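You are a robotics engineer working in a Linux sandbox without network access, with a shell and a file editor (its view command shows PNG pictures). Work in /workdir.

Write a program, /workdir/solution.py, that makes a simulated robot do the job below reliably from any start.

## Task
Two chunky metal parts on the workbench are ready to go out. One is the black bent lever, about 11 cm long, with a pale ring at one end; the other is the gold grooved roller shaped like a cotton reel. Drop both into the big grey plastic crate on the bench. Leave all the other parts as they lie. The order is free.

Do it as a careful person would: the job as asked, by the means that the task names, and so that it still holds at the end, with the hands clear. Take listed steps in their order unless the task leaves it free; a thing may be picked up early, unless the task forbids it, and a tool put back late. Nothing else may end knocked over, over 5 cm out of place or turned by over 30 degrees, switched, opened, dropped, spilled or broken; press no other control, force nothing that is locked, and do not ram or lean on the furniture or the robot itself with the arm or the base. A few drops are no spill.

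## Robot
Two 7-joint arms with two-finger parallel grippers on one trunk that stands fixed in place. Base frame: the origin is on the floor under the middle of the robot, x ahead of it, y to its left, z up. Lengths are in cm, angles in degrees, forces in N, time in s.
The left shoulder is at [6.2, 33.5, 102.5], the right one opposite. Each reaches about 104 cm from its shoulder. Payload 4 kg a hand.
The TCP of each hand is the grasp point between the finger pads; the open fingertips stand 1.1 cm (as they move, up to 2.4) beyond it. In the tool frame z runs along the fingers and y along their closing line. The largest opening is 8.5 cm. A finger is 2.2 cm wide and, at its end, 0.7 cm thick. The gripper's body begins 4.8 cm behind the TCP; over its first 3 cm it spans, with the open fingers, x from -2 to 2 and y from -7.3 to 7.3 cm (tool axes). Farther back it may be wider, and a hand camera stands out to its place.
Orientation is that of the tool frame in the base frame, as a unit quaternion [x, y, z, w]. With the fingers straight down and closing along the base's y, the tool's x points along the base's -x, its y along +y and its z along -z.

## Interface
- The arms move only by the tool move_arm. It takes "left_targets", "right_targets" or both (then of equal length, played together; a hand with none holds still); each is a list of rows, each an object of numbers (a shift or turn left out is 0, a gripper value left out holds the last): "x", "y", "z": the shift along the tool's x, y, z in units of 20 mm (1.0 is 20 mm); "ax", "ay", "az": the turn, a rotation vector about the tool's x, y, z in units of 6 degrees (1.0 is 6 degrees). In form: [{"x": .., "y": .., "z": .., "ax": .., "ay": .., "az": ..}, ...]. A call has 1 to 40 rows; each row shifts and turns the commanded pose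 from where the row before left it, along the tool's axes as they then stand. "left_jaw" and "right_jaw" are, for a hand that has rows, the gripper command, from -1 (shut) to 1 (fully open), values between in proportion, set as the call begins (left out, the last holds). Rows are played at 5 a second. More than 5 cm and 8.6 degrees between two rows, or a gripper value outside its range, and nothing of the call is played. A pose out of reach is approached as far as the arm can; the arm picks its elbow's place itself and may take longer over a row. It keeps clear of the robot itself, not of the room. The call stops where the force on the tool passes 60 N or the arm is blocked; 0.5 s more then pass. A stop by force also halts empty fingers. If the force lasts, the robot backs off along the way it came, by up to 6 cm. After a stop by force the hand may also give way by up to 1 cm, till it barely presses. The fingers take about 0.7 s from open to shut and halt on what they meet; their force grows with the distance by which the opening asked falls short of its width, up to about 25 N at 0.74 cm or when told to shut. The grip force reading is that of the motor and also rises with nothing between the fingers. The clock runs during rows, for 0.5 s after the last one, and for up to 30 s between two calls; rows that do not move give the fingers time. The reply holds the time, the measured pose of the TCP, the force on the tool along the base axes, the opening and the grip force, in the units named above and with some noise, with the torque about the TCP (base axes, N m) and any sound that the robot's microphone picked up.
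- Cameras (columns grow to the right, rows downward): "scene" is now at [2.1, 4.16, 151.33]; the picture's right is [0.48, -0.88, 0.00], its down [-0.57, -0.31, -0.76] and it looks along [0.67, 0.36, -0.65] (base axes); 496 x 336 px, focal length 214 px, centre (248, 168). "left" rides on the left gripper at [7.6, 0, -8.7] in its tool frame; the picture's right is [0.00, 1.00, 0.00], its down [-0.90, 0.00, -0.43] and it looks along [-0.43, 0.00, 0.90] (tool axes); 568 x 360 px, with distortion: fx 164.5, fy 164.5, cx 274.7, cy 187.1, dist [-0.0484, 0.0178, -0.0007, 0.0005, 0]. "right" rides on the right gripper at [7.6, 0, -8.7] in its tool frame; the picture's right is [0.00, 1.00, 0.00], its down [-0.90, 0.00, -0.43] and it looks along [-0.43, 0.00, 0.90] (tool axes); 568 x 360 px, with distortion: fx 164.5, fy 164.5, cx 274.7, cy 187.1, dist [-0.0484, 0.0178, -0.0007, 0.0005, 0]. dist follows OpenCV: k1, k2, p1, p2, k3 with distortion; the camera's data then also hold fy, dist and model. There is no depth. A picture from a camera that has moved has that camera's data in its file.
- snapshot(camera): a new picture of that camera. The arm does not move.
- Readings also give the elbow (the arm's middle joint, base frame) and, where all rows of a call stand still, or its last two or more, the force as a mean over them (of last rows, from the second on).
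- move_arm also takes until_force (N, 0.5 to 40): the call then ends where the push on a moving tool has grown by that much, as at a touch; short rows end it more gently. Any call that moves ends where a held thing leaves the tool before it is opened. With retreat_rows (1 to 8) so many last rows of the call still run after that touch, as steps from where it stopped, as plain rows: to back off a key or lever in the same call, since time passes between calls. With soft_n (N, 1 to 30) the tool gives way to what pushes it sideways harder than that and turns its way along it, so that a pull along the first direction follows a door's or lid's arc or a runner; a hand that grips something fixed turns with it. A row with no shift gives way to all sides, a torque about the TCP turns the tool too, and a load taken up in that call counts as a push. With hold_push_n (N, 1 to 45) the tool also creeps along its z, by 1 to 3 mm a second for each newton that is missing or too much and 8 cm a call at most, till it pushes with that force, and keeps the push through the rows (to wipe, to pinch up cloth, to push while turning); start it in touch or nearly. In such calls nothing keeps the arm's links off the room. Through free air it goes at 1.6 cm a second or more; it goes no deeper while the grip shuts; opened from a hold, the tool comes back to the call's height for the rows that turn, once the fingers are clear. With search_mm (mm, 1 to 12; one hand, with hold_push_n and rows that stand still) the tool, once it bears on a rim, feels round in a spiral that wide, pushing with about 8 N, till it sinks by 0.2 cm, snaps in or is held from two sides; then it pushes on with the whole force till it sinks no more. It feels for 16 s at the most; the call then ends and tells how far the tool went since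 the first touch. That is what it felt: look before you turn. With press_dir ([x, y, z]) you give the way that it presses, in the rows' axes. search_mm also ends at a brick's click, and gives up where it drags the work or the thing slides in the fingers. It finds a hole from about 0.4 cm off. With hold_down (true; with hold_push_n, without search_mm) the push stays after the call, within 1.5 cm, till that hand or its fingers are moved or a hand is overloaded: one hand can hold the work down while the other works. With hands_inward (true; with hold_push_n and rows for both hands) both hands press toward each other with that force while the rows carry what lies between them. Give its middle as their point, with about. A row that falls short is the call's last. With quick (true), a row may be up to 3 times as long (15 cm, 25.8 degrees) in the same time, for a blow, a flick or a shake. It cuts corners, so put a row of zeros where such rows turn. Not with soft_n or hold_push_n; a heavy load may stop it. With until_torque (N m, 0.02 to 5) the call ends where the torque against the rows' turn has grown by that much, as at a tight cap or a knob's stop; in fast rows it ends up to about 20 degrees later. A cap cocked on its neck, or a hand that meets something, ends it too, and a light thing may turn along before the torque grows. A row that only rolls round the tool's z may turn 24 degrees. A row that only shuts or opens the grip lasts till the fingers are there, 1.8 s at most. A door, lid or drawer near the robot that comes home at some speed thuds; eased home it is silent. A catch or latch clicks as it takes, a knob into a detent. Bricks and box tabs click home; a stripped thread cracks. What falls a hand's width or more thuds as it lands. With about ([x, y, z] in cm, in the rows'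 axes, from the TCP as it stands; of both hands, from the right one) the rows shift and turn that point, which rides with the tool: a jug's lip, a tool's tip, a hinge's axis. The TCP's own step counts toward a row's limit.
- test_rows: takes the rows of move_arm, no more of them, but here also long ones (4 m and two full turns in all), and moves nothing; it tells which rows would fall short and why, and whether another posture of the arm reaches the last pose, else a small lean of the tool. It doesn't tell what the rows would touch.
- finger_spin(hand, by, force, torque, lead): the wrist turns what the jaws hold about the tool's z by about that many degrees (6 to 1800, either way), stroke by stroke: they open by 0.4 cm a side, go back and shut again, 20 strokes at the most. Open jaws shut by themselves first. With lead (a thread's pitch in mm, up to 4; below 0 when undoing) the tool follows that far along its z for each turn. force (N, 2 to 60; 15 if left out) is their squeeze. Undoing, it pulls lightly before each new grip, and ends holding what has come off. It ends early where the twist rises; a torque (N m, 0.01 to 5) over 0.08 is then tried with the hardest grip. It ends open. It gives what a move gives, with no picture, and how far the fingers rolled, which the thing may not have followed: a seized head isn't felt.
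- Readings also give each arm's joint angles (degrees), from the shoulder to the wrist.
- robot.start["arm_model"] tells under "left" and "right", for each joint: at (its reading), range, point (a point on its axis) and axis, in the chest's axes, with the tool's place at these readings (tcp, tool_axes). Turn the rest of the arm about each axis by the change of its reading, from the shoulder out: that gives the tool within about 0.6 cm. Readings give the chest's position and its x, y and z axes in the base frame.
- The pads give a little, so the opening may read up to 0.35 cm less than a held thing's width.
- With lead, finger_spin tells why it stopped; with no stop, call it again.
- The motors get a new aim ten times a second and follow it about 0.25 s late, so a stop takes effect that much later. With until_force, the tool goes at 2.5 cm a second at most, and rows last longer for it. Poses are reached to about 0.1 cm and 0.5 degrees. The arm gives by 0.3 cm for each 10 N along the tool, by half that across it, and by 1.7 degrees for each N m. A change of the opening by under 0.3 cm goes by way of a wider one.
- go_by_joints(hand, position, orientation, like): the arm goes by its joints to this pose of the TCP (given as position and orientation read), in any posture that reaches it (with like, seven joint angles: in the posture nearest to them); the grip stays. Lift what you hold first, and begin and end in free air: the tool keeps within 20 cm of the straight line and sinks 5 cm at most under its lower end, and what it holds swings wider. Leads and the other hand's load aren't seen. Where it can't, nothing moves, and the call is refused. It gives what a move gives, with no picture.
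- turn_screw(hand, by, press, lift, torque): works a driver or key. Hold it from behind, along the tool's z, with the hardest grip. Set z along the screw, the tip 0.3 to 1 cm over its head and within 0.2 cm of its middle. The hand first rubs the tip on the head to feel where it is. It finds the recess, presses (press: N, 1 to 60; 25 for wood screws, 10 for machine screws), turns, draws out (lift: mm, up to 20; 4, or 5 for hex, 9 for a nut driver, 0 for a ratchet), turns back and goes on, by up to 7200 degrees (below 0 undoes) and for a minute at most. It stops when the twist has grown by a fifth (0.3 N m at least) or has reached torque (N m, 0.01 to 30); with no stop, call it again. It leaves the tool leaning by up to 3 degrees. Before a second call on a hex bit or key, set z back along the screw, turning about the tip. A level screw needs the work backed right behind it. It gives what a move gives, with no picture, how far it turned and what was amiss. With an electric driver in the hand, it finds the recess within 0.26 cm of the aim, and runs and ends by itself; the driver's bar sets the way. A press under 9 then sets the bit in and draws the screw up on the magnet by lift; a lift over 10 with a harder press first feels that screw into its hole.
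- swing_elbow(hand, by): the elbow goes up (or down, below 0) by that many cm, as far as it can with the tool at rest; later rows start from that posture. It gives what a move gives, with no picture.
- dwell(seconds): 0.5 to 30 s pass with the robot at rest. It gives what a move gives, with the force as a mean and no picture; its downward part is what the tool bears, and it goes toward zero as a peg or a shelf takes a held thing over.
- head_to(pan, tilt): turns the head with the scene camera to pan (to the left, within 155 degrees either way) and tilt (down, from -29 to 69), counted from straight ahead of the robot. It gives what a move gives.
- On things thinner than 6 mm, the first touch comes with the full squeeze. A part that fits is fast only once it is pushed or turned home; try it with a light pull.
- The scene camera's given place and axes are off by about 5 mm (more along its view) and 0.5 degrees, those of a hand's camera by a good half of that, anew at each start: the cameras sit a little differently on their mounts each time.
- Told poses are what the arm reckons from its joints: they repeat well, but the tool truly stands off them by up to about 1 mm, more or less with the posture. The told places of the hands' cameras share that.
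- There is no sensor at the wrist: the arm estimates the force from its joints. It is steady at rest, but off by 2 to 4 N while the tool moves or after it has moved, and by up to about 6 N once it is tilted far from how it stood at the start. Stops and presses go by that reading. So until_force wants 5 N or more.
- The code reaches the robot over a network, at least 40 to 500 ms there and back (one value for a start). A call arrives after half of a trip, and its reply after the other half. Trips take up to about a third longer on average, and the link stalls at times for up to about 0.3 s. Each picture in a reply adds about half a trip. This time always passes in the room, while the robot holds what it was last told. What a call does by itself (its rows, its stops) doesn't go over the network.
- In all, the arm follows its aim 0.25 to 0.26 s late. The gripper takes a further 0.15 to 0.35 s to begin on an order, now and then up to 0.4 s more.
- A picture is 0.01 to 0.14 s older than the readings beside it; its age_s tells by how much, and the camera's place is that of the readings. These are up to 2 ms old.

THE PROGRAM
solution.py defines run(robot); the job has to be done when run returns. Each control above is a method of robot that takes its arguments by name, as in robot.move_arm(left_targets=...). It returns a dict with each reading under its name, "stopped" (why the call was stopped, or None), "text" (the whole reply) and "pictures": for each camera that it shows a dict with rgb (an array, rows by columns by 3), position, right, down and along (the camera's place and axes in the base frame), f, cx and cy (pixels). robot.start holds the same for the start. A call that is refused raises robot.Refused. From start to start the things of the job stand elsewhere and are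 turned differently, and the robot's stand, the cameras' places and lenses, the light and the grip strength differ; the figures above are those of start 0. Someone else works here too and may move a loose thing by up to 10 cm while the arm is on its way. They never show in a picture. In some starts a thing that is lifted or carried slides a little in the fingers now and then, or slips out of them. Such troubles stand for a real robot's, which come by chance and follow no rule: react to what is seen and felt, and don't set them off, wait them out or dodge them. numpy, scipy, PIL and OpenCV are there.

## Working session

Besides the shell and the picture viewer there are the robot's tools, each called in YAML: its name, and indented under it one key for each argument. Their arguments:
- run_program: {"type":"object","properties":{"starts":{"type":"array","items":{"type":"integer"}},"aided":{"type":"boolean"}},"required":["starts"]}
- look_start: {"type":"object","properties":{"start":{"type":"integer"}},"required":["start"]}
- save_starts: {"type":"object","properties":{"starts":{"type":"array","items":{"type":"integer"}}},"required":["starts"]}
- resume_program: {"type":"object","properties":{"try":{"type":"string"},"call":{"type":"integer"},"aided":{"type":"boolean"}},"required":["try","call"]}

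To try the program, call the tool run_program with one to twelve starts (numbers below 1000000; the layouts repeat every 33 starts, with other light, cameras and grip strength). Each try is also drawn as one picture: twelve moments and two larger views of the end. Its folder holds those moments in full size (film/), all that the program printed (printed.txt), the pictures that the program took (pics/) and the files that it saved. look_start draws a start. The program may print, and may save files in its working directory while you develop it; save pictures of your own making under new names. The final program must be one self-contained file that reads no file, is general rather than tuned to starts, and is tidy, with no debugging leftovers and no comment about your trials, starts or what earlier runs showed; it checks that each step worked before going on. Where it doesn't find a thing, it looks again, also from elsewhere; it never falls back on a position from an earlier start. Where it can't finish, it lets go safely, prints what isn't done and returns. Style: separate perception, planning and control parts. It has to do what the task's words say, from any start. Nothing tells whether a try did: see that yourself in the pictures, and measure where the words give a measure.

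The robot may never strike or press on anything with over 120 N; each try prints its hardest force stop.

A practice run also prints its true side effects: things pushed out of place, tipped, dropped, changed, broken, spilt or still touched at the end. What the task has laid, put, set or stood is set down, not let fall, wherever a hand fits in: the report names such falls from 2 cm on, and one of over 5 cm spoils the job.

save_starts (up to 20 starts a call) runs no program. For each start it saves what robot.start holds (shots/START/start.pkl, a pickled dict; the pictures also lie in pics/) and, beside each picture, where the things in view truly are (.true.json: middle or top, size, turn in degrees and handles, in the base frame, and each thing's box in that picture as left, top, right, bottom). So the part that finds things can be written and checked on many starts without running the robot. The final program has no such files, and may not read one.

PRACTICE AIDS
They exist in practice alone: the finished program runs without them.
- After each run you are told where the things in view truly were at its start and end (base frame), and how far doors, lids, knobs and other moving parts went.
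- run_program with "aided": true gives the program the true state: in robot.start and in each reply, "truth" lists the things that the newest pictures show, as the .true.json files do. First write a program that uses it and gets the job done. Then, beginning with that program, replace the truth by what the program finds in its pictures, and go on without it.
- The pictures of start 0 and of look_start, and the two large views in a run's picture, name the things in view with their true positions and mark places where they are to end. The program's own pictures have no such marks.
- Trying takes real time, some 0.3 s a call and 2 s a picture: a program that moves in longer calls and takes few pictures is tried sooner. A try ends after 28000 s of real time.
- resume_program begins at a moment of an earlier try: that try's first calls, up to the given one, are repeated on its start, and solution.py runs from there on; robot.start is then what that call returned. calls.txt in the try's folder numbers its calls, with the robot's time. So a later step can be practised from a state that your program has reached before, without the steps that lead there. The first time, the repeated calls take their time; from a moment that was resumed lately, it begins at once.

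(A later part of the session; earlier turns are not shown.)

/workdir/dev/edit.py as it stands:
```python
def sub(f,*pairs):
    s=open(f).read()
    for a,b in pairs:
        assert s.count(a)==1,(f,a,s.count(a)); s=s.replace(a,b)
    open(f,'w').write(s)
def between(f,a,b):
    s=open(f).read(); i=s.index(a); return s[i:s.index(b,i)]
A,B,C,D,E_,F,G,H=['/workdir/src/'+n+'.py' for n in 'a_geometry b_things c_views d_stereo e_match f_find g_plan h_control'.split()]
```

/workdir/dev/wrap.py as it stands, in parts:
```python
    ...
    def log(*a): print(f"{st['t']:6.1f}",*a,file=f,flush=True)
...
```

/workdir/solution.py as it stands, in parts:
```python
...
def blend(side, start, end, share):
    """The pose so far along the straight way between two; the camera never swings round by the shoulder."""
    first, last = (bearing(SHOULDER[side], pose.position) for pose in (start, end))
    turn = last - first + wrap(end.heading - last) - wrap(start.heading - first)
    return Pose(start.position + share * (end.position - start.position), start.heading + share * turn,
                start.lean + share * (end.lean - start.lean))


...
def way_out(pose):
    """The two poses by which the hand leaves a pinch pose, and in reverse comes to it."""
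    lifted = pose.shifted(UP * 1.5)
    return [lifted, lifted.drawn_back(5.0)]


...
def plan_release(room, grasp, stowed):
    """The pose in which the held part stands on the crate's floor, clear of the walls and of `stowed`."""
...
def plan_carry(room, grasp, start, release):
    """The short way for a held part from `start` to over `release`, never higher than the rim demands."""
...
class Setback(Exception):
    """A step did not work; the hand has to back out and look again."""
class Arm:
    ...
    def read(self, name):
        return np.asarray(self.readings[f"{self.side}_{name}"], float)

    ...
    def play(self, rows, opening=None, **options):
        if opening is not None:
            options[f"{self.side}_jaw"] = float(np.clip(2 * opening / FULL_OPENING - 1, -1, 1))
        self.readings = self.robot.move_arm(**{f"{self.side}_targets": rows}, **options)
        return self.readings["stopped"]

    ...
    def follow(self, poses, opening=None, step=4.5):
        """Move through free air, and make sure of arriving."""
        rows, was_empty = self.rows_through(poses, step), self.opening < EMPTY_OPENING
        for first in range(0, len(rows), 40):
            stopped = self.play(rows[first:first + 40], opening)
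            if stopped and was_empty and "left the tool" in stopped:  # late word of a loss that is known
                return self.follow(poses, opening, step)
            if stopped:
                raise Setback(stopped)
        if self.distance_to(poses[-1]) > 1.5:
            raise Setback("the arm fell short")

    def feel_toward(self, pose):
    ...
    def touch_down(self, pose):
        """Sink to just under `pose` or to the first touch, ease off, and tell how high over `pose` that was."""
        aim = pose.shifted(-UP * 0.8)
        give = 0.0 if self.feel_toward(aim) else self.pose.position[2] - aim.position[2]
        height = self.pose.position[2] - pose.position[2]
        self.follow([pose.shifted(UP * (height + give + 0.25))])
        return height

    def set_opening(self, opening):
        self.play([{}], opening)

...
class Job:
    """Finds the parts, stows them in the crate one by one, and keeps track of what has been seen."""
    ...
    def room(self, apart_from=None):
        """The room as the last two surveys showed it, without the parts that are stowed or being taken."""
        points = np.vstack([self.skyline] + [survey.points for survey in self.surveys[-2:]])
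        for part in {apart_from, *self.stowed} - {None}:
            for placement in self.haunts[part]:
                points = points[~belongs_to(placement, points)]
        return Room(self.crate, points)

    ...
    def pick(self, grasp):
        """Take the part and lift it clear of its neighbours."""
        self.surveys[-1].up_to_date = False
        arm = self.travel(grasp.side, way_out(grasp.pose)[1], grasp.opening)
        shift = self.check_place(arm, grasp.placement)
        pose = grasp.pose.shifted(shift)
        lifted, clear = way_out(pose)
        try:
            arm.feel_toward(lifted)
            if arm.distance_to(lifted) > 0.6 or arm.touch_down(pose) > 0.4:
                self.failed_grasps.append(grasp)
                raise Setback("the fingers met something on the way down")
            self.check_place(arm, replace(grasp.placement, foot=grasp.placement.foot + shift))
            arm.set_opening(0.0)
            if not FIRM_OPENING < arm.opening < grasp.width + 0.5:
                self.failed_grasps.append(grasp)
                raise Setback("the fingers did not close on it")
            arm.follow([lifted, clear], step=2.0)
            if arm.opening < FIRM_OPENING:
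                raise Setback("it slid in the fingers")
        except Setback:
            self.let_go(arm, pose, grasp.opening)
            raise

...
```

run_program:
  starts: [135,148,133,137,140,145,152,157,162,163,132,134]

```text
start 135: the program ran to its end; ended at 243 s after 133 calls; force stops 0; side effects: none; picture: runs/012_start135/film.png
truly, at the start (base frame, cm): bell crank lever middle [72.1, -7.1, 91.1], turned -90.0 degrees; spares box top [49.0, 24.0, 90.4], turned -90.0 degrees; grooved roller middle [85.1, 6.2, 91.0], turned 27.0 degrees; grey tote middle [49.0, 24.0, 99.0], turned -90.0 degrees
truly, at the end (base frame, cm): bell crank lever middle [48.5, 19.1, 91.5], turned -41.0 degrees; spares box top [49.0, 24.0, 90.4], turned -90.0 degrees; grooved roller middle [51.8, 31.6, 91.4], turned 9.0 degrees; vice jaw middle [36.9, 71.0, 95.3], slid to 0.0 (shut -3.0, open 4.6); vice tommy bar middle [29.0, 70.0, 94.0], slid to 0.0 (shut -6.6, open 4.6); vice screw middle [29.3, 71.0, 94.0], turned to 0.0 degrees (shut -2700.0, open 4140.0); steel mounting plate middle [45.0, 51.0, 90.4], turned -90.0 degrees
truly, parts that move: vice jaw slides from -30 (shut) to 46 (open) mm: 0 at the start, 0 to 0 on the way, 0 at the end; vice tommy bar slides from -66 (shut) to 46 (open) mm: 0 at the start, 0 to 0 on the way, 0 at the end; vice screw turns from -2700 (shut) to 4140 (open) degrees: 0 at the start, 0 to 0 on the way, 0 at the end; press ram slides from 0 (shut) to 68 (open) mm: -0 at the start, -0 to -0 on the way, -0 at the end; press lever turns from 0 (shut) to 150 (open) degrees: -0 at the start, -0 to -0 on the way, -0 at the end; blue coil spring end slides from 0 (shut) to 34 (open) mm: -0 at the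 start, -0 to -0 on the way, -0 at the end; gold coil spring end slides from 0 (shut) to 39 (open) mm: -0 at the start, -0 to -0 on the way, -0 at the end
The gold roller: it is no longer where it was. Looking again.
The black lever is in the crate.
The gold roller is in the crate.

start 148: the program ran to its end; ended at 172 s after 119 calls; force stops 0; side effects: none; picture: runs/012_start148/film.png
truly, at the start (base frame, cm): bell crank lever middle [77.1, 2.9, 91.1], turned -90.0 degrees; spares box top [54.0, 34.0, 90.4], turned -90.0 degrees; grooved roller middle [95.5, 15.7, 91.0], turned 14.0 degrees; grey tote middle [54.0, 34.0, 99.0], turned -90.0 degrees; blue coil spring end middle [74.0, -32.5, 95.1], slid to -0.0 (shut 0.0, open 3.4); blue coil spring middle [74.0, -32.5, 91.7], turned -90.0 degrees
truly, at the end (base frame, cm): bell crank lever middle [56.9, 29.6, 91.5], turned -55.0 degrees; spares box top [54.0, 34.0, 90.4], turned -90.0 degrees; grooved roller middle [56.6, 39.1, 91.4], turned 35.0 degrees; vice tommy bar middle [34.0, 80.0, 94.0], slid to 0.0 (shut -6.6, open 4.6); vice screw middle [34.3, 81.0, 94.0], turned to 0.0 degrees (shut -2700.0, open 4140.0); vice jaw middle [41.9, 81.0, 95.3], slid to 0.0 (shut -3.0, open 4.6); steel mounting plate middle [50.0, 61.0, 90.4], turned -90.0 degrees
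truly, parts that move: blue coil spring end slides from 0 (shut) to 34 (open) mm: -0 at the start, -0 to -0 on the way, -0 at the end; vice tommy bar slides from -66 (shut) to 46 (open) mm: 0 at the start, 0 to 0 on the way, 0 at the end; vice screw turns from -2700 (shut) to 4140 (open) degrees: 0 at the start, 0 to 0 on the way, 0 at the end; vice jaw slides from -30 (shut) to 46 (open) mm: 0 at the start, 0 to 0 on the way, 0 at the end; tester power button slides from 0 (shut) to 3 (open) mm: -0 at the start, -0 to -0 on the way, -0 at the end; press ram slides from 0 (shut) to 68 (open) mm: -0 at the start, -0 to -0 on the way, -0 at the end; press lever turns from 0 (shut) to 150 (open) degrees: -0 at the start, -0 to -0 on the way, -0 at the end; gold coil spring end slides from 0 (shut) to 39 (open) mm: -0 at the start, -0 to -0 on the way, -0 at the end
The gold roller: it is no longer where it was. Looking again.
The black lever is in the crate.
The gold roller is in the crate.

start 133: the program ran to its end; ended at 182 s after 103 calls; force stops 0; side effects: none; picture: runs/012_start133/film.png
truly, at the start (base frame, cm): bell crank lever middle [77.1, -7.1, 91.1], turned -90.0 degrees; spares box top [54.0, 24.0, 90.4], turned -90.0 degrees; grooved roller middle [94.9, -22.4, 91.0], turned 105.0 degrees; grey tote middle [54.0, 24.0, 99.0], turned -90.0 degrees
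truly, at the end (base frame, cm): bell crank lever middle [56.5, 21.9, 91.5], turned -38.0 degrees; grooved roller middle [56.9, 33.9, 91.4], turned 176.0 degrees; vice tommy bar middle [34.0, 70.0, 94.0], slid to 0.0 (shut -6.6, open 4.6); vice screw middle [34.3, 71.0, 94.0], turned to 0.0 degrees (shut -2700.0, open 4140.0); vice jaw middle [41.9, 71.0, 95.3], slid to 0.0 (shut -3.0, open 4.6); steel mounting plate middle [50.0, 51.0, 90.4], turned -90.0 degrees
truly, parts that move: vice tommy bar slides from -66 (shut) to 46 (open) mm: 0 at the start, 0 to 0 on the way, 0 at the end; vice screw turns from -2700 (shut) to 4140 (open) degrees: 0 at the start, 0 to 0 on the way, 0 at the end; vice jaw slides from -30 (shut) to 46 (open) mm: 0 at the start, 0 to 0 on the way, 0 at the end; press ram slides from 0 (shut) to 68 (open) mm: -0 at the start, -0 to -0 on the way, -0 at the end; press lever turns from 0 (shut) to 150 (open) degrees: -0 at the start, -0 to -0 on the way, -0 at the end; blue coil spring end slides from 0 (shut) to 34 (open) mm: -0 at the start, -0 to -0 on the way, -0 at the end; gold coil spring end slides from 0 (shut) to 39 (open) mm: -0 at the start, -0 to -0 on the way, -0 at the end; gauge lifting lever turns from 0 (shut) to 42 (open) degrees: -0 at the start, -0 to -0 on the way, -0 at the end
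The black lever is in the crate.
The gold roller is in the crate.

start 137: the program ran to its end; ended at 162 s after 103 calls; force stops 0; side effects: none; picture: runs/012_start137/film.png
truly, at the start (base frame, cm): bell crank lever middle [77.1, 2.9, 91.1], turned -90.0 degrees; spares box top [54.0, 34.0, 90.4], turned -90.0 degrees; grooved roller middle [93.0, -6.4, 91.0], turned 14.0 degrees; grey tote middle [54.0, 34.0, 99.0], turned -90.0 degrees
truly, at the end (base frame, cm): bell crank lever middle [57.0, 29.4, 91.5], turned -55.0 degrees; grooved roller middle [57.0, 38.6, 91.4], turned 62.0 degrees; vice tommy bar middle [34.0, 80.0, 94.0], slid to 0.0 (shut -6.6, open 4.6); vice screw middle [34.3, 81.0, 94.0], turned to 0.0 degrees (shut -2700.0, open 4140.0); vice jaw middle [41.9, 81.0, 95.3], slid to 0.0 (shut -3.0, open 4.6); steel mounting plate middle [50.0, 61.0, 90.4], turned -90.0 degrees
truly, parts that move: vice tommy bar slides from -66 (shut) to 46 (open) mm: 0 at the start, 0 to 0 on the way, 0 at the end; vice screw turns from -2700 (shut) to 4140 (open) degrees: 0 at the start, 0 to 0 on the way, 0 at the end; vice jaw slides from -30 (shut) to 46 (open) mm: 0 at the start, 0 to 0 on the way, 0 at the end; press ram slides from 0 (shut) to 68 (open) mm: -0 at the start, -0 to -0 on the way, -0 at the end; press lever turns from 0 (shut) to 150 (open) degrees: -0 at the start, -0 to -0 on the way, -0 at the end; blue coil spring end slides from 0 (shut) to 34 (open) mm: -0 at the start, -0 to -0 on the way, -0 at the end; gold coil spring end slides from 0 (shut) to 39 (open) mm: -0 at the start, -0 to -0 on the way, -0 at the end; silver coil spring end slides from 0 (shut) to 36 (open) mm: -0 at the start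, -0 to -0 on the way, -0 at the end
The black lever is in the crate.
The gold roller is in the crate.

start 140: the program ran to its end; ended at 154 s after 103 calls; force stops 0; side effects: none; picture: runs/012_start140/film.png
truly, at the start (base frame, cm): bell crank lever middle [53.0, -63.1, 91.1], turned -135.0 degrees; spares box top [58.7, -24.7, 90.4], turned -135.0 degrees; grooved roller middle [53.2, -88.9, 91.0], turned -5.0 degrees; grey tote middle [58.7, -24.7, 99.0], turned -135.0 degrees
truly, at the end (base frame, cm): bell crank lever middle [55.3, -27.7, 91.5], turned -86.0 degrees; spares box top [58.7, -24.7, 90.4], turned -135.0 degrees; grooved roller middle [65.8, -21.5, 91.4], turned 87.0 degrees; ribbed rubber bush middle [40.3, -68.5, 90.8], turned -135.0 degrees; ribbed rubber bush middle [41.8, -66.8, 90.8], turned -88.0 degrees; ribbed rubber bush middle [43.7, -65.0, 90.8], turned -115.0 degrees; 22 mm lock nut middle [46.0, -63.0, 90.5], turned -57.0 degrees; blue coil spring end middle [25.8, -85.9, 95.1], slid to -0.0 (shut 0.0, open 3.4); lipped nylon washer middle [47.3, -72.8, 90.1], turned -135.0 degrees; scuffed nylon washer middle [49.5, -70.8, 90.1], turned -135.0 degrees; blue coil spring middle [25.8, -85.9, 91.7], turned -135.0 degrees; square slide pad middle [52.0, -68.6, 90.4], turned -131.0 degrees; gold coil spring end middle [59.8, -69.1, 95.9], slid to -0.0 (shut 0.0, open 3.9)
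truly, parts that move: blue coil spring end slides from 0 (shut) to 34 (open) mm: -0 at the start, -0 to -0 on the way, -0 at the end; gold coil spring end slides from 0 (shut) to 39 (open) mm: -0 at the start, -0 to -0 on the way, -0 at the end; gauge lifting lever turns from 0 (shut) to 42 (open) degrees: -0 at the start, -0 to -0 on the way, -0 at the end; gauge power button slides from 0 (shut) to 3 (open) mm: -0 at the start, -0 to -0 on the way, -0 at the end; tester platen slides from 0 (shut) to 56 (open) mm: 0 at the start, 0 to 0 on the way, 0 at the end; silver coil spring end slides from 0 (shut) to 36 (open) mm: -0 at the start, -0 to -0 on the way, -0 at the end; press lever turns from 0 (shut) to 150 (open) degrees: -0 at the start, -0 to -0 on the way, -0 at the end; press ram slides from 0 (shut) to 68 (open) mm: -0 at the start, -0 to -0 on the way, -0 at the end
The black lever is in the crate.
The gold roller is in the crate.

start 145: the program ran to its end; ended at 395 s after 202 calls; force stops 0; side effects: none; picture: runs/012_start145/film.png
truly, at the start (base frame, cm): bell crank lever middle [77.1, 2.9, 91.1], turned -90.0 degrees; spares box top [54.0, 34.0, 90.4], turned -90.0 degrees; grooved roller middle [91.0, -3.9, 91.0], turned -22.0 degrees; grey tote middle [54.0, 34.0, 99.0], turned -90.0 degrees; blue coil spring end middle [74.0, -32.5, 95.1], slid to -0.0 (shut 0.0, open 3.4); blue coil spring middle [74.0, -32.5, 91.7], turned -90.0 degrees
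truly, at the end (base frame, cm): bell crank lever middle [56.9, 29.5, 91.5], turned -50.0 degrees; grooved roller middle [57.2, 38.8, 91.4], turned 47.0 degrees; vice tommy bar middle [34.0, 80.0, 94.0], slid to 0.0 (shut -6.6, open 4.6); vice screw middle [34.3, 81.0, 94.0], turned to 0.0 degrees (shut -2700.0, open 4140.0); vice jaw middle [41.9, 81.0, 95.3], slid to 0.0 (shut -3.0, open 4.6); steel mounting plate middle [50.0, 61.0, 90.4], turned -90.0 degrees
truly, parts that move: blue coil spring end slides from 0 (shut) to 34 (open) mm: -0 at the start, -0 to -0 on the way, -0 at the end; vice tommy bar slides from -66 (shut) to 46 (open) mm: 0 at the start, 0 to 0 on the way, 0 at the end; vice screw turns from -2700 (shut) to 4140 (open) degrees: 0 at the start, 0 to 0 on the way, 0 at the end; vice jaw slides from -30 (shut) to 46 (open) mm: 0 at the start, 0 to 0 on the way, 0 at the end; press ram slides from 0 (shut) to 68 (open) mm: -0 at the start, -0 to -0 on the way, -0 at the end; press lever turns from 0 (shut) to 150 (open) degrees: -0 at the start, -0 to -0 on the way, -0 at the end; gold coil spring end slides from 0 (shut) to 39 (open) mm: -0 at the start, -0 to -0 on the way, -0 at the end; silver coil spring end slides from 0 (shut) to 36 (open) mm: -0 at the start, -0 to -0 on the way, -0 at the end
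The gold roller: it is no longer where it was. Looking again.
The gold roller: it slid in the fingers. Looking again.
The gold roller: stopped in row 7 (right hand): the held thing left the tool; the commanded pose is now the measured one. Looking again.
The gold roller: the fingers met something on the way down. Looking again.
The gold roller: the fingers met something on the way down. Looking again.
The black lever is in the crate.
The gold roller is in the crate.

start 152: the program ran to its end; ended at 219 s after 132 calls; force stops 0; side effects: none; picture: runs/012_start152/film.png
truly, at the start (base frame, cm): bell crank lever middle [77.1, -2.1, 91.1], turned -90.0 degrees; spares box top [54.0, 29.0, 90.4], turned -90.0 degrees; grooved roller middle [95.1, 8.9, 91.0], turned 50.0 degrees; grey tote middle [54.0, 29.0, 99.0], turned -90.0 degrees; blue coil spring end middle [74.0, -37.5, 95.1], slid to -0.0 (shut 0.0, open 3.4); blue coil spring middle [74.0, -37.5, 91.7], turned -90.0 degrees
truly, at the end (base frame, cm): bell crank lever middle [53.8, 27.1, 91.5], turned -33.0 degrees; spares box top [54.0, 29.0, 90.4], turned -90.0 degrees; grooved roller middle [56.3, 19.2, 91.4], turned 47.0 degrees; vice tommy bar middle [34.0, 75.0, 94.0], slid to 0.0 (shut -6.6, open 4.6); vice screw middle [34.3, 76.0, 94.0], turned to 0.0 degrees (shut -2700.0, open 4140.0); vice jaw middle [41.9, 76.0, 95.3], slid to 0.0 (shut -3.0, open 4.6); steel mounting plate middle [50.0, 56.0, 90.4], turned -90.0 degrees
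truly, parts that move: blue coil spring end slides from 0 (shut) to 34 (open) mm: -0 at the start, -0 to -0 on the way, -0 at the end; vice tommy bar slides from -66 (shut) to 46 (open) mm: 0 at the start, 0 to 0 on the way, 0 at the end; vice screw turns from -2700 (shut) to 4140 (open) degrees: 0 at the start, 0 to 0 on the way, 0 at the end; vice jaw slides from -30 (shut) to 46 (open) mm: 0 at the start, 0 to 0 on the way, 0 at the end; press ram slides from 0 (shut) to 68 (open) mm: -0 at the start, -0 to -0 on the way, -0 at the end; press lever turns from 0 (shut) to 150 (open) degrees: -0 at the start, -0 to -0 on the way, -0 at the end; gold coil spring end slides from 0 (shut) to 39 (open) mm: -0 at the start, -0 to -0 on the way, -0 at the end
The black lever is in the crate.
The gold roller is in the crate.

start 157: the program ran to its end; ended at 202 s after 127 calls; force stops 0; side effects: none; picture: runs/012_start157/film.png
truly, at the start (base frame, cm): bell crank lever middle [82.1, -7.1, 91.1], turned -90.0 degrees; spares box top [59.0, 24.0, 90.4], turned -90.0 degrees; grooved roller middle [82.5, -27.9, 91.0], turned 165.0 degrees; grey tote middle [59.0, 24.0, 99.0], turned -90.0 degrees
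truly, at the end (base frame, cm): bell crank lever middle [62.4, 19.6, 91.5], turned -39.0 degrees; grooved roller middle [61.9, 31.4, 91.4], turned -51.0 degrees; vice tommy bar middle [39.0, 70.0, 94.0], slid to 0.0 (shut -6.6, open 4.6); vice screw middle [39.3, 71.0, 94.0], turned to 0.0 degrees (shut -2700.0, open 4140.0); vice jaw middle [46.9, 71.0, 95.3], slid to 0.0 (shut -3.0, open 4.6)
truly, parts that move: vice tommy bar slides from -66 (shut) to 46 (open) mm: 0 at the start, 0 to 0 on the way, 0 at the end; vice screw turns from -2700 (shut) to 4140 (open) degrees: 0 at the start, 0 to 0 on the way, 0 at the end; vice jaw slides from -30 (shut) to 46 (open) mm: 0 at the start, 0 to 0 on the way, 0 at the end; press ram slides from 0 (shut) to 68 (open) mm: -0 at the start, -0 to -0 on the way, -0 at the end; blue coil spring end slides from 0 (shut) to 34 (open) mm: -0 at the start, -0 to -0 on the way, -0 at the end; gold coil spring end slides from 0 (shut) to 39 (open) mm: -0 at the start, -0 to -0 on the way, -0 at the end; silver coil spring end slides from 0 (shut) to 36 (open) mm: -0 at the start, -0 to -0 on the way, -0 at the end; press lever turns from 0 (shut) to 150 (open) degrees: -0 at the start, -0 to -0 on the way, -0 at the end
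The gold roller: stopped in row 4 (right hand): the held thing left the tool; the commanded pose is now the measured one. Looking again.
The gold roller: the arm fell short. Looking again.
The black lever is in the crate.
The gold roller is in the crate.

start 162: the program ran to its end; ended at 180 s after 122 calls; force stops 0; side effects: none; picture: runs/012_start162/film.png
truly, at the start (base frame, cm): bell crank lever middle [77.1, -2.1, 91.1], turned -90.0 degrees; spares box top [52.3, 28.1, 90.4], turned 91.0 degrees; grooved roller middle [72.7, -26.1, 91.0], turned -44.0 degrees; grey tote middle [52.3, 28.1, 99.0], turned 91.0 degrees
truly, at the end (base frame, cm): bell crank lever middle [51.9, 23.6, 91.5], turned -39.0 degrees; grooved roller middle [55.1, 35.8, 91.4], turned 47.0 degrees; vice tommy bar middle [34.0, 75.0, 94.0], slid to 0.0 (shut -6.6, open 4.6); vice screw middle [34.3, 76.0, 94.0], turned to 0.0 degrees (shut -2700.0, open 4140.0); vice jaw middle [41.9, 76.0, 95.3], slid to 0.0 (shut -3.0, open 4.6); steel mounting plate middle [50.0, 56.0, 90.4], turned -90.0 degrees
truly, parts that move: vice tommy bar slides from -66 (shut) to 46 (open) mm: 0 at the start, 0 to 0 on the way, 0 at the end; vice screw turns from -2700 (shut) to 4140 (open) degrees: 0 at the start, 0 to 0 on the way, 0 at the end; vice jaw slides from -30 (shut) to 46 (open) mm: 0 at the start, 0 to 0 on the way, 0 at the end; press ram slides from 0 (shut) to 68 (open) mm: -0 at the start, -0 to -0 on the way, -0 at the end; press lever turns from 0 (shut) to 150 (open) degrees: -0 at the start, -0 to -0 on the way, -0 at the end; blue coil spring end slides from 0 (shut) to 34 (open) mm: -0 at the start, -0 to -0 on the way, -0 at the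 end; gold coil spring end slides from 0 (shut) to 39 (open) mm: -0 at the start, -0 to -0 on the way, -0 at the end
The black lever: stopped in row 4 (right hand): the held thing left the tool; the commanded pose is now the measured one. Looking again.
The black lever is in the crate.
The gold roller is in the crate.

start 163: the program ran to its end; ended at 187 s after 121 calls; force stops 0; side effects: none; picture: runs/012_start163/film.png
truly, at the start (base frame, cm): bell crank lever middle [82.1, -2.1, 91.1], turned -90.0 degrees; spares box top [59.0, 29.0, 90.4], turned -90.0 degrees; grooved roller middle [73.5, -0.3, 91.0], turned 165.0 degrees; grey tote middle [59.0, 29.0, 99.0], turned -90.0 degrees
truly, at the end (base frame, cm): bell crank lever middle [61.4, 27.1, 91.5], turned -38.0 degrees; grooved roller middle [58.6, 38.3, 91.4], turned -171.0 degrees; vice tommy bar middle [39.0, 75.0, 94.0], slid to 0.0 (shut -6.6, open 4.6); vice screw middle [39.3, 76.0, 94.0], turned to 0.0 degrees (shut -2700.0, open 4140.0); vice jaw middle [46.9, 76.0, 95.3], slid to 0.0 (shut -3.0, open 4.6)
truly, parts that move: vice tommy bar slides from -66 (shut) to 46 (open) mm: 0 at the start, 0 to 0 on the way, 0 at the end; vice screw turns from -2700 (shut) to 4140 (open) degrees: 0 at the start, 0 to 0 on the way, 0 at the end; vice jaw slides from -30 (shut) to 46 (open) mm: 0 at the start, 0 to 0 on the way, 0 at the end; press ram slides from 0 (shut) to 68 (open) mm: -0 at the start, -0 to -0 on the way, -0 at the end; blue coil spring end slides from 0 (shut) to 34 (open) mm: -0 at the start, -0 to -0 on the way, -0 at the end; gold coil spring end slides from 0 (shut) to 39 (open) mm: -0 at the start, -0 to -0 on the way, -0 at the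 end; press lever turns from 0 (shut) to 150 (open) degrees: -0 at the start, -0 to -0 on the way, -0 at the end
The gold roller: it is no longer where it was. Looking again.
The black lever is in the crate.
The gold roller is in the crate.

start 132: the program ran to its end; ended at 158 s after 103 calls; force stops 0; side effects: none; picture: runs/012_start132/film.png
truly, at the start (base frame, cm): bell crank lever middle [77.1, -2.1, 91.1], turned -90.0 degrees; spares box top [54.0, 29.0, 90.4], turned -90.0 degrees; grooved roller middle [63.7, -8.7, 91.0], turned 125.0 degrees; grey tote middle [54.0, 29.0, 99.0], turned -90.0 degrees
truly, at the end (base frame, cm): bell crank lever middle [53.7, 27.0, 91.5], turned -38.0 degrees; grooved roller middle [57.1, 38.9, 91.4], turned 158.0 degrees; vice tommy bar middle [34.0, 75.0, 94.0], slid to 0.0 (shut -6.6, open 4.6); vice screw middle [34.3, 76.0, 94.0], turned to 0.0 degrees (shut -2700.0, open 4140.0); vice jaw middle [41.9, 76.0, 95.3], slid to 0.0 (shut -3.0, open 4.6); steel mounting plate middle [50.0, 56.0, 90.4], turned -90.0 degrees
truly, parts that move: vice tommy bar slides from -66 (shut) to 46 (open) mm: 0 at the start, 0 to 0 on the way, 0 at the end; vice screw turns from -2700 (shut) to 4140 (open) degrees: 0 at the start, 0 to 0 on the way, 0 at the end; vice jaw slides from -30 (shut) to 46 (open) mm: 0 at the start, 0 to 0 on the way, 0 at the end; press ram slides from 0 (shut) to 68 (open) mm: -0 at the start, -0 to -0 on the way, -0 at the end; press lever turns from 0 (shut) to 150 (open) degrees: -0 at the start, -0 to -0 on the way, -0 at the end; blue coil spring end slides from 0 (shut) to 34 (open) mm: -0 at the start, -0 to -0 on the way, -0 at the end; gold coil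 spring end slides from 0 (shut) to 39 (open) mm: -0 at the start, -0 to -0 on the way, -0 at the end
The black lever is in the crate.
The gold roller is in the crate.

start 134: the program ran to its end; ended at 188 s after 108 calls; force stops 0; side effects: none; picture: runs/012_start134/film.png
truly, at the start (base frame, cm): bell crank lever middle [77.1, -2.1, 91.1], turned -90.0 degrees; spares box top [54.0, 29.0, 90.4], turned -90.0 degrees; grey tote middle [54.0, 29.0, 99.0], turned -90.0 degrees; blue coil spring end middle [74.0, -37.5, 95.1], slid to -0.0 (shut 0.0, open 3.4); blue coil spring middle [74.0, -37.5, 91.7], turned -90.0 degrees
truly, at the end (base frame, cm): bell crank lever middle [55.6, 27.2, 91.5], turned -36.0 degrees; spares box top [54.0, 29.0, 90.4], turned -90.0 degrees; grooved roller middle [57.1, 18.9, 91.4], turned -18.0 degrees; vice tommy bar middle [34.0, 75.0, 94.0], slid to 0.0 (shut -6.6, open 4.6); vice screw middle [34.3, 76.0, 94.0], turned to 0.0 degrees (shut -2700.0, open 4140.0); vice jaw middle [41.9, 76.0, 95.3], slid to 0.0 (shut -3.0, open 4.6); steel mounting plate middle [50.0, 56.0, 90.4], turned -90.0 degrees
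truly, parts that move: blue coil spring end slides from 0 (shut) to 34 (open) mm: -0 at the start, -0 to -0 on the way, -0 at the end; vice tommy bar slides from -66 (shut) to 46 (open) mm: 0 at the start, 0 to 0 on the way, 0 at the end; vice screw turns from -2700 (shut) to 4140 (open) degrees: 0 at the start, 0 to 0 on the way, 0 at the end; vice jaw slides from -30 (shut) to 46 (open) mm: 0 at the start, 0 to 0 on the way, 0 at the end; press ram slides from 0 (shut) to 68 (open) mm: -0 at the start, -0 to -0 on the way, -0 at the end; press lever turns from 0 (shut) to 150 (open) degrees: -0 at the start, -0 to -0 on the way, -0 at the end; gold coil spring end slides from 0 (shut) to 39 (open) mm: -0 at the start, -0 to -0 on the way, -0 at the end
The black lever is in the crate.
The gold roller is in the crate.
```

```bash
cd /workdir; grep -E "plan_grasp|gaps|RAISED|find ->|touch_down|newcomers" runs/012_start145/log.txt | cut -c1-130 | tail -n +6; echo; grep -B7 "met something" runs/012_start145/log.txt | cut -c1-135; echo; grep -B7 -m1 "fell short" runs/012_start157/log.txt | cut -c1-150
```

```text
 117.0 find -> <black lever [57.35, 28.5, 90.38] yaw 40 r-15 s0.91> (4.2s)
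 131.4 find -> <gold roller [91.19, -3.98, 89.98] yaw 0 r0 s0.93> (2.4s)
 131.4 plan_grasp -> <right <[90.6, -4.7, 92.4] h50 l48> w2.69> (0.6s)
 131.4    gaps tall 3.04 small 1.90 crowd 0.69
 145.0 check_place RAISED it is no longer where it was
 145.0 pick RAISED it is no longer where it was
 157.3 find -> <gold roller [92.95, -12.32, 89.98] yaw 0 r0 s0.92> (2.3s)
 157.3 plan_grasp -> <right <[92.1, -12.2, 92.4] h-10 l45> w2.69> (0.5s)
 157.3    gaps tall 3.36 small 0.83 crowd 0.33
 175.1 touch_down -> -0.04 (0.0s)
 178.8 pick RAISED it slid in the fingers
 189.3 find -> <gold roller [92.31, -12.16, 89.98] yaw 0 r0 s0.93> (2.1s)
 189.3 plan_grasp -> <right <[91.4, -12.0, 92.5] h-10 l42> w2.69> (0.5s)
 189.3    gaps tall 3.61 small 0.79 crowd 0.15
 204.8 touch_down -> -0.05 (0.0s)
 212.4 carry RAISED stopped in row 7 (right hand): the held thing left the tool; the commanded pose is now the measured one
 212.4 put RAISED stopped in row 7 (right hand): the held thing left the tool; the commanded pose is now the measured one
 235.3 find -> <gold roller [79.31, -4.17, 89.98] yaw 0 r0 s0.93> (2.2s)
 235.3 plan_grasp -> <right <[78.9, -4.5, 92.6] h40 l21> w2.69> (0.7s)
 235.3    gaps tall 4.53 small -0.18 crowd 2.27
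 252.8 touch_down -> 0.89 (0.0s)
 254.6 pick RAISED the fingers met something on the way down
 274.6 find -> <gold roller [79.22, -4.16, 89.98] yaw 0 r0 s0.90> (2.0s)
 274.6 plan_grasp -> <right <[78.9, -4.9, 92.6] h70 l30> w2.69> (0.7s)
 274.6    gaps tall 5.58 small -0.20 crowd 2.32
 295.8 touch_down -> 0.43 (0.0s)
 297.4 pick RAISED the fingers met something on the way down
 318.1 find -> <gold roller [79.22, -4.19, 89.98] yaw 0 r0 s0.90> (2.2s)
 318.1 plan_grasp -> <right <[78.7, -4.1, 92.6] h-10 l21> w2.69> (0.1s)
 318.1    gaps tall 5.14 small 0.96 crowd 0.00
 333.9 touch_down -> 0.17 (0.0s)
 349.7 touch_down -> 0.78 (0.0s)
 379.5 find -> <gold roller [57.47, 38.82, 90.38] yaw 0 r0 s0.93> (2.4s)
 379.5 find -> <gold roller [57.47, 38.82, 90.38] yaw 0 r0 s0.93> (0.0s)
 379.5 find -> <black lever [57.37, 28.55, 90.38] yaw 40 r-15 s0.92> (1.8s)

 245.9    refine <gold roller [79.09, -4.06, 89.98] yaw 0 r0 s0.90>
 245.9 check_place -> [-0.22, 0.11, 0.0] (0.0s)
 249.9    move_arm right [78.7, -4.4, 94.0] open 4.17 F [0.0, -2.0, 1.0] J [14, 61, -18, 31, 10, 70, 18]  
 251.7    move_arm right [78.7, -4.4, 93.5] open 4.17 F [-0.0, -0.0, 1.0] J [14, 61, -18, 32, 9, 68, 18] stopped in row 4 (right hand):
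 252.8    move_arm right [78.6, -4.4, 93.8] open 4.17 F [0.0, 0.0, -0.0] J [14, 60, -18, 33, 10, 68, 18]  
 252.8 touch_down -> 0.89 (0.0s)
 254.6    move_arm right [77.3, -5.5, 99.9] open 4.17 F [0.0, 0.0, 1.0] J [14, 57, -18, 29, 9, 75, 18]  
 254.6 pick RAISED the fingers met something on the way down
--
 288.5    refine <gold roller [79.03, -4.01, 89.98] yaw 0 r0 s0.84>
 288.5 check_place -> [-0.19, 0.15, 0.0] (0.0s)
 292.6    move_arm right [78.8, -4.8, 94.1] open 4.17 F [-1.0, -1.0, 1.0] J [3, 67, -46, 28, 19, 72, 50]  
 294.5    move_arm right [78.8, -4.7, 93.0] open 4.17 F [-0.0, -0.0, 2.0] J [2, 68, -46, 30, 18, 70, 51] stopped in row 6 (right hand):
 295.8    move_arm right [78.7, -4.8, 93.4] open 4.17 F [0.0, -1.0, -0.0] J [3, 68, -46, 29, 18, 72, 51]  
 295.8 touch_down -> 0.43 (0.0s)
 297.4    move_arm right [77.9, -7.2, 99.2] open 4.17 F [1.0, -0.0, 0.0] J [2, 64, -46, 26, 17, 78, 51]  
 297.4 pick RAISED the fingers met something on the way down

 120.9 check_place -> [0.04, 0.0, 0.0] (0.0s)
 122.3    move_arm right [82.2, -28.0, 92.6] open 2.64 F [-2.0, 1.0, -0.0] J [0, 62, -19, 29, 19, 75, -9]  
 124.4    move_arm right [80.9, -27.8, 98.8] open 0.0 F [-2.0, 1.0, 1.0] J [1, 60, -19, 23, 18, 84, -8] stopped in row 4 (right hand): the held thing 
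 124.4 pick RAISED stopped in row 4 (right hand): the held thing left the tool; the commanded pose is now the measured one
 124.4 plan_survey -> [right, [<[61.9, -29.4, 110.7] h4 l28>, <[67.9, -29.0, 110.7] h4 l28>, <[67.5, -23.0, 110.7] h4 l28>]] (0.1s)
 125.3    move_arm right [80.8, -28.0, 97.0] open 0.0 F [-2.0, -0.0, -4.0] J [1, 61, -18, 23, 18, 84, -8] stopped in row 1 (right hand): the held thin
 127.7    move_arm right [75.9, -27.6, 117.7] open 0.0 F [-3.0, 1.0, 2.0] J [2, 44, -18, 23, 17, 90, -8]  
 127.7 find RAISED the arm fell short
```

```bash
cd /workdir; cat > /tmp/e2.py <<'E'
exec(open('dev/edit.py').read())
sub(H,('''            if stopped and was_empty and "left the tool" in stopped:  # late word of a loss that is known
                return self.follow(poses, opening, step)
            if stopped:
''','''            if stopped:
                self.play([{}])  # the readings only hold once the arm has come to rest
                if was_empty and "left the tool" in stopped:  # late word of a loss that is already known
                    return self.follow(poses, opening, step)
'''),
('''        lifted, clear = way_out(pose)
        try:
''','''        lifted, clear = way_out(pose)
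        shallowest = 1.1 if self.failed_grasps else 0.6
        try:
'''),
('arm.touch_down(pose) > 0.4:','arm.touch_down(pose) > shallowest:'))
E
python /tmp/e2.py
cat > dev/drop.py <<'E'

# ---- development: let each part go once on the way
_carry=Job.carry
def carry(self,grasp):
    done=self.__dict__.setdefault('dropped',set()); part=grasp.placement.thing
    if part not in done:
        done.add(part); arm=self.arms[grasp.side]; room=self.room(apart_from=part)
        rng=np.random.default_rng(int(abs(self.robot.start['pictures']['scene']['rgb'].sum()))+len(done))
        gate,last=plan_carry(room,grasp,arm.pose,plan_release(room,grasp,self.stowed.values()))
        s=rng.uniform(0.1,1.3)
        arm.follow([blend(arm.side,arm.pose,gate,s)] if s<1 else [gate,blend(arm.side,gate,last,s-1)])
        arm.play([{'az':1.0,'ax':rng.uniform(-1,1),'y':rng.uniform(-.5,.5)}]*3,6.0); arm.set_opening(0.0)
        raise Setback("test drop")
    return _carry(self,grasp)
Job.carry=carry
E
cat > dev/brief.py <<'E'
import sys,glob,re
for d in sorted(glob.glob(f'/workdir/runs/{sys.argv[1]}')):
    print('==',d.split('/')[-1]); n=0
    for l in open(d+'/log.txt'):
        l=l.strip()
        if 'plan_survey' in l: n+=1
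        if re.search(r'find ->|plan_grasp|newcomers|(pick|put|find) RAISED',l):
            l=re.sub(r'\(\d+\.\ds\)|black |gold |, (89|90)\.\d+(?=\])','',l); l=re.sub(r'(\d\d)\.\d+',r'\1',l)
            print('  ',l[:110],f'[{n} surveys]' if n>1 else ''); n=0
E
cat src/*.py dev/drop.py dev/wrap.py > solution.py; python -c "import solution"
```

```text
(no output)
```

run_program:
  starts: [0,1,3,4,5,6,7,8,9,11,13,17]
  aided: true

```text
start 0: the program ran to its end; ended at 188 s after 140 calls; force stops 0; side effects: none; picture: runs/013_start0/film.png
truly, at the start (base frame, cm): bell crank lever middle [77.1, -2.1, 91.1], turned -90.0 degrees; spares box top [54.0, 29.0, 90.4], turned -90.0 degrees; grooved roller middle [63.7, -8.7, 91.0], turned 125.0 degrees; grey tote middle [54.0, 29.0, 99.0], turned -90.0 degrees
truly, at the end (base frame, cm): bell crank lever middle [55.5, 27.5, 92.1], turned -171.0 degrees; spares box top [54.0, 29.0, 90.4], turned -90.0 degrees; grooved roller middle [41.6, -1.5, 91.0], turned 88.0 degrees; spacer ring middle [72.5, -4.9, 90.3], turned -90.0 degrees; 22 mm lock nut middle [72.0, -7.3, 90.5], turned -11.0 degrees; ribbed rubber bush middle [71.9, -10.1, 90.8], turned -70.0 degrees; grey tote middle [54.0, 29.0, 99.0], turned -90.0 degrees; ribbed rubber bush middle [71.8, -12.7, 90.8], turned -43.0 degrees; 10 mm nylon spacer middle [76.4, -7.1, 90.5], turned -90.0 degrees; ribbed rubber bush middle [71.9, -15.0, 90.8], turned -90.0 degrees; nylon end cap middle [76.5, -9.5, 90.6], turned -90.0 degrees; black flanged bush middle [77.0, -11.8, 90.4], turned -90.0 degrees; square slide pad middle [80.3, -6.7, 90.4], turned -86.0 degrees; star washer middle [71.9, -17.2, 90.0], turned -63.0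 degrees; gold coil spring end middle [86.1, -1.6, 95.9], slid to -0.0 (shut 0.0, open 3.9); brown flanged bush middle [77.0, -13.4, 90.4], turned -20.0 degrees
truly, parts that move: vice tommy bar slides from -66 (shut) to 46 (open) mm: 0 at the start, 0 to 0 on the way, 0 at the end; vice screw turns from -2700 (shut) to 4140 (open) degrees: 0 at the start, 0 to 0 on the way, 0 at the end; vice jaw slides from -30 (shut) to 46 (open) mm: 0 at the start, 0 to 0 on the way, 0 at the end; press ram slides from 0 (shut) to 68 (open) mm: -0 at the start, -0 to -0 on the way, -0 at the end; press lever turns from 0 (shut) to 150 (open) degrees: -0 at the start, -0 to -0 on the way, -0 at the end; blue coil spring end slides from 0 (shut) to 34 (open) mm: -0 at the start, -0 to -0 on the way, -0 at the end; gold coil spring end slides from 0 (shut) to 39 (open) mm: -0 at the start, -0 to -0 on the way, -0 at the end
The black lever: test drop. Looking again.
The gold roller: test drop. Looking again.
The gold roller: row 1 steps farther than a row can; nothing moved. Looking again.
The gold roller: row 1 steps farther than a row can; nothing moved. Looking again.
The gold roller: row 1 steps farther than a row can; nothing moved. Looking again.
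The gold roller: row 1 steps farther than a row can; nothing moved. Looking again.
The gold roller: row 1 steps farther than a row can; nothing moved. Looking again.
The gold roller: row 1 steps farther than a row can; nothing moved. Looking again.
The gold roller: row 1 steps farther than a row can; nothing moved. Looking again.
The gold roller: row 1 steps farther than a row can; nothing moved. Looking again.
The gold roller: row 1 steps farther than a row can; nothing moved. Looking again.
The gold roller: row 1 steps farther than a row can; nothing moved. Looking again.
The gold roller: row 1 steps farther than a row can; nothing moved. Looking again.
The gold roller: row 1 steps farther than a row can; nothing moved. Looking again.
The gold roller: row 1 steps farther than a row can; nothing moved. Looking again.
The gold roller: row 1 steps farther than a row can; nothing moved. Looking again.
The gold roller: row 1 steps farther than a row can; nothing moved. Looking again.
The black lever: row 1 steps farther than a row can; nothing moved. Looking again.
The black lever: row 1 steps farther than a row can; nothing moved. Looking again.
The black lever: row 1 steps farther than a row can; nothing moved. Looking again.
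The black lever: row 1 steps farther than a row can; nothing moved. Looking again.
The black lever: row 1 steps farther than a row can; nothing moved. Looking again.
The black lever: row 1 steps farther than a row can; nothing moved. Looking again.
The black lever: row 1 steps farther than a row can; nothing moved. Looking again.
The black lever: row 1 steps farther than a row can; nothing moved. Looking again.
Stopped: row 1 steps farther than a row can; nothing moved.
Not done: the black lever was not seen in the crate.
Not done: the gold roller was not seen in the crate.

start 1: the program ran to its end; ended at 93 s after 86 calls; force stops 0; side effects: none; picture: runs/013_start1/film.png
truly, at the start (base frame, cm): bell crank lever middle [77.1, -7.1, 91.1], turned -90.0 degrees; spares box top [54.0, 24.0, 90.4], turned -90.0 degrees; grooved roller middle [94.9, -22.4, 91.0], turned 105.0 degrees; grey tote middle [54.0, 24.0, 99.0], turned -90.0 degrees
truly, at the end (base frame, cm): bell crank lever middle [64.7, 2.2, 91.1], turned -107.0 degrees; grooved roller middle [94.9, -22.4, 91.0], turned 105.0 degrees; spacer ring middle [72.1, -9.5, 90.3], turned -90.0 degrees; 22 mm lock nut middle [72.1, -12.0, 90.5], turned -12.0 degrees; gold coil spring end middle [86.1, -6.6, 95.9], slid to -0.0 (shut 0.0, open 3.9); ribbed rubber bush middle [71.9, -15.1, 90.8], turned -70.0 degrees; 10 mm nylon spacer middle [76.4, -12.1, 90.5], turned -90.0 degrees; nylon end cap middle [76.5, -14.5, 90.6], turned -90.0 degrees; ribbed rubber bush middle [71.8, -17.7, 90.8], turned -43.0 degrees; square slide pad middle [80.3, -11.7, 90.4], turned -86.0 degrees; black flanged bush middle [77.0, -16.8, 90.4], turned -90.0 degrees; ribbed rubber bush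 middle [71.9, -20.0, 90.8], turned -90.0 degrees; gold coil spring middle [86.1, -6.6, 92.0], turned -90.0 degrees; scuffed nylon washer middle [80.1, -15.1, 90.1], turned -90.0 degrees; brown flanged bush middle [77.0, -18.4, 90.4], turned -20.0 degrees; lipped nylon washer middle [79.9, -18.1, 90.1], turned -90.0 degrees
truly, parts that move: vice tommy bar slides from -66 (shut) to 46 (open) mm: 0 at the start, 0 to 0 on the way, 0 at the end; vice screw turns from -2700 (shut) to 4140 (open) degrees: 0 at the start, 0 to 0 on the way, 0 at the end; vice jaw slides from -30 (shut) to 46 (open) mm: 0 at the start, 0 to 0 on the way, 0 at the end; press ram slides from 0 (shut) to 68 (open) mm: -0 at the start, -0 to -0 on the way, -0 at the end; press lever turns from 0 (shut) to 150 (open) degrees: -0 at the start, -0 to -0 on the way, -0 at the end; blue coil spring end slides from 0 (shut) to 34 (open) mm: -0 at the start, -0 to -0 on the way, -0 at the end; gold coil spring end slides from 0 (shut) to 39 (open) mm: -0 at the start, -0 to -0 on the way, -0 at the end
ng again.
The black lever: row 1 steps farther than a row can; nothing moved. Looking again.
The black lever: row 1 steps farther than a row can; nothing moved. Looking again.
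The black lever: row 1 steps farther than a row can; nothing moved. Looking again.
The black lever: row 1 steps farther than a row can; nothing moved. Looking again.
The gold roller: row 1 steps farther than a row can; nothing moved. Looking again.
The gold roller: row 1 steps farther than a row can; nothing moved. Looking again.
The gold roller: row 1 steps farther than a row can; nothing moved. Looking again.
The gold roller: row 1 steps farther than a row can; nothing moved. Looking again.
The gold roller: row 1 steps farther than a row can; nothing moved. Looking again.
The gold roller: row 1 steps farther than a row can; nothing moved. Looking again.
The gold roller: row 1 steps farther than a row can; nothing moved. Looking again.
The gold roller: row 1 steps farther than a row can; nothing moved. Looking again.
The gold roller: row 1 steps farther than a row can; nothing moved. Looking again.
The gold roller: row 1 steps farther than a row can; nothing moved. Looking again.
The gold roller: row 1 steps farther than a row can; nothing moved. Looking again.
The gold roller: row 1 steps farther than a row can; nothing moved. Looking again.
The gold roller: row 1 steps farther than a row can; nothing moved. Looking again.
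The gold roller: row 1 steps farther than a row can; nothing moved. Looking again.
The gold roller: row 1 steps farther than a row can; nothing moved. Looking again.
The gold roller: row 1 steps farther than a row can; nothing moved. Looking again.
The black lever: row 1 steps farther than a row can; nothing moved. Looking again.
The black lever: row 1 steps farther than a row can; nothing moved. Looking again.
The black lever: row 1 steps farther than a row can; nothing moved. Looking again.
The black lever: row 1 steps farther than a row can; nothing moved. Looking again.
The black lever: row 1 steps farther than a row can; nothing moved. Looking again.
The black lever: row 1 steps farther than a row can; nothing moved. Looking again.
The black lever: row 1 steps farther than a row can; nothing moved. Looking again.
The black lever: row 1 steps farther than a row can; nothing moved. Looking again.
Stopped: row 1 steps farther than a row can; nothing moved.
Not done: the black lever was not seen in the crate.
Not done: the gold roller was not seen in the crate.

start 3: the program ran to its end; ended at 104 s after 86 calls; force stops 0; side effects: none; picture: runs/013_start3/film.png
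truly, at the start (base frame, cm): bell crank lever middle [72.1, -7.1, 91.1], turned -90.0 degrees; spares box top [49.0, 24.0, 90.4], turned -90.0 degrees; grooved roller middle [85.1, 6.2, 91.0], turned 27.0 degrees; grey tote middle [49.0, 24.0, 99.0], turned -90.0 degrees
truly, at the end (base frame, cm): bell crank lever middle [59.5, -4.7, 91.3], turned 143.0 degrees; grooved roller middle [85.1, 6.2, 91.0], turned 27.0 degrees; spacer ring middle [67.1, -9.5, 90.3], turned -90.0 degrees; 22 mm lock nut middle [67.1, -12.0, 90.5], turned -12.0 degrees; gold coil spring end middle [81.1, -6.5, 95.9], slid to -0.0 (shut 0.0, open 3.9); 10 mm nylon spacer middle [71.4, -12.1, 90.5], turned -90.0 degrees; ribbed rubber bush middle [66.9, -15.1, 90.8], turned -70.0 degrees; nylon end cap middle [71.5, -14.5, 90.6], turned -90.0 degrees; square slide pad middle [75.3, -11.7, 90.4], turned -86.0 degrees; ribbed rubber bush middle [66.8, -17.7, 90.8], turned -43.0 degrees; gold coil spring middle [81.1, -6.5, 92.0], turned -90.0 degrees; black flanged bush middle [72.0, -16.7, 90.4], turned -90.0 degrees; scuffed nylon washer middle [75.1, -15.1, 90.1], turned -90.0 degrees; ribbed rubber bush middle [66.9, -20.0, 90.8], turned -90.0 degrees; brown flanged bush middle [72.0, -18.4, 90.4], turned -20.0 degrees; lipped nylon washer middle [74.9, -18.0, 90.1], turned -90.0 degrees
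truly, parts that move: vice jaw slides from -30 (shut) to 46 (open) mm: 0 at the start, 0 to 0 on the way, 0 at the end; vice tommy bar slides from -66 (shut) to 46 (open) mm: 0 at the start, 0 to 0 on the way, 0 at the end; vice screw turns from -2700 (shut) to 4140 (open) degrees: 0 at the start, 0 to 0 on the way, 0 at the end; press ram slides from 0 (shut) to 68 (open) mm: -0 at the start, -0 to -0 on the way, -0 at the end; press lever turns from 0 (shut) to 150 (open) degrees: -0 at the start, -0 to -0 on the way, -0 at the end; blue coil spring end slides from 0 (shut) to 34 (open) mm: -0 at the start, -0 to -0 on the way, -0 at the end; gold coil spring end slides from 0 (shut) to 39 (open) mm: -0 at the start, -0 to -0 on the way, -0 at the end
ng again.
The black lever: row 1 steps farther than a row can; nothing moved. Looking again.
The black lever: row 1 steps farther than a row can; nothing moved. Looking again.
The black lever: row 1 steps farther than a row can; nothing moved. Looking again.
The black lever: row 1 steps farther than a row can; nothing moved. Looking again.
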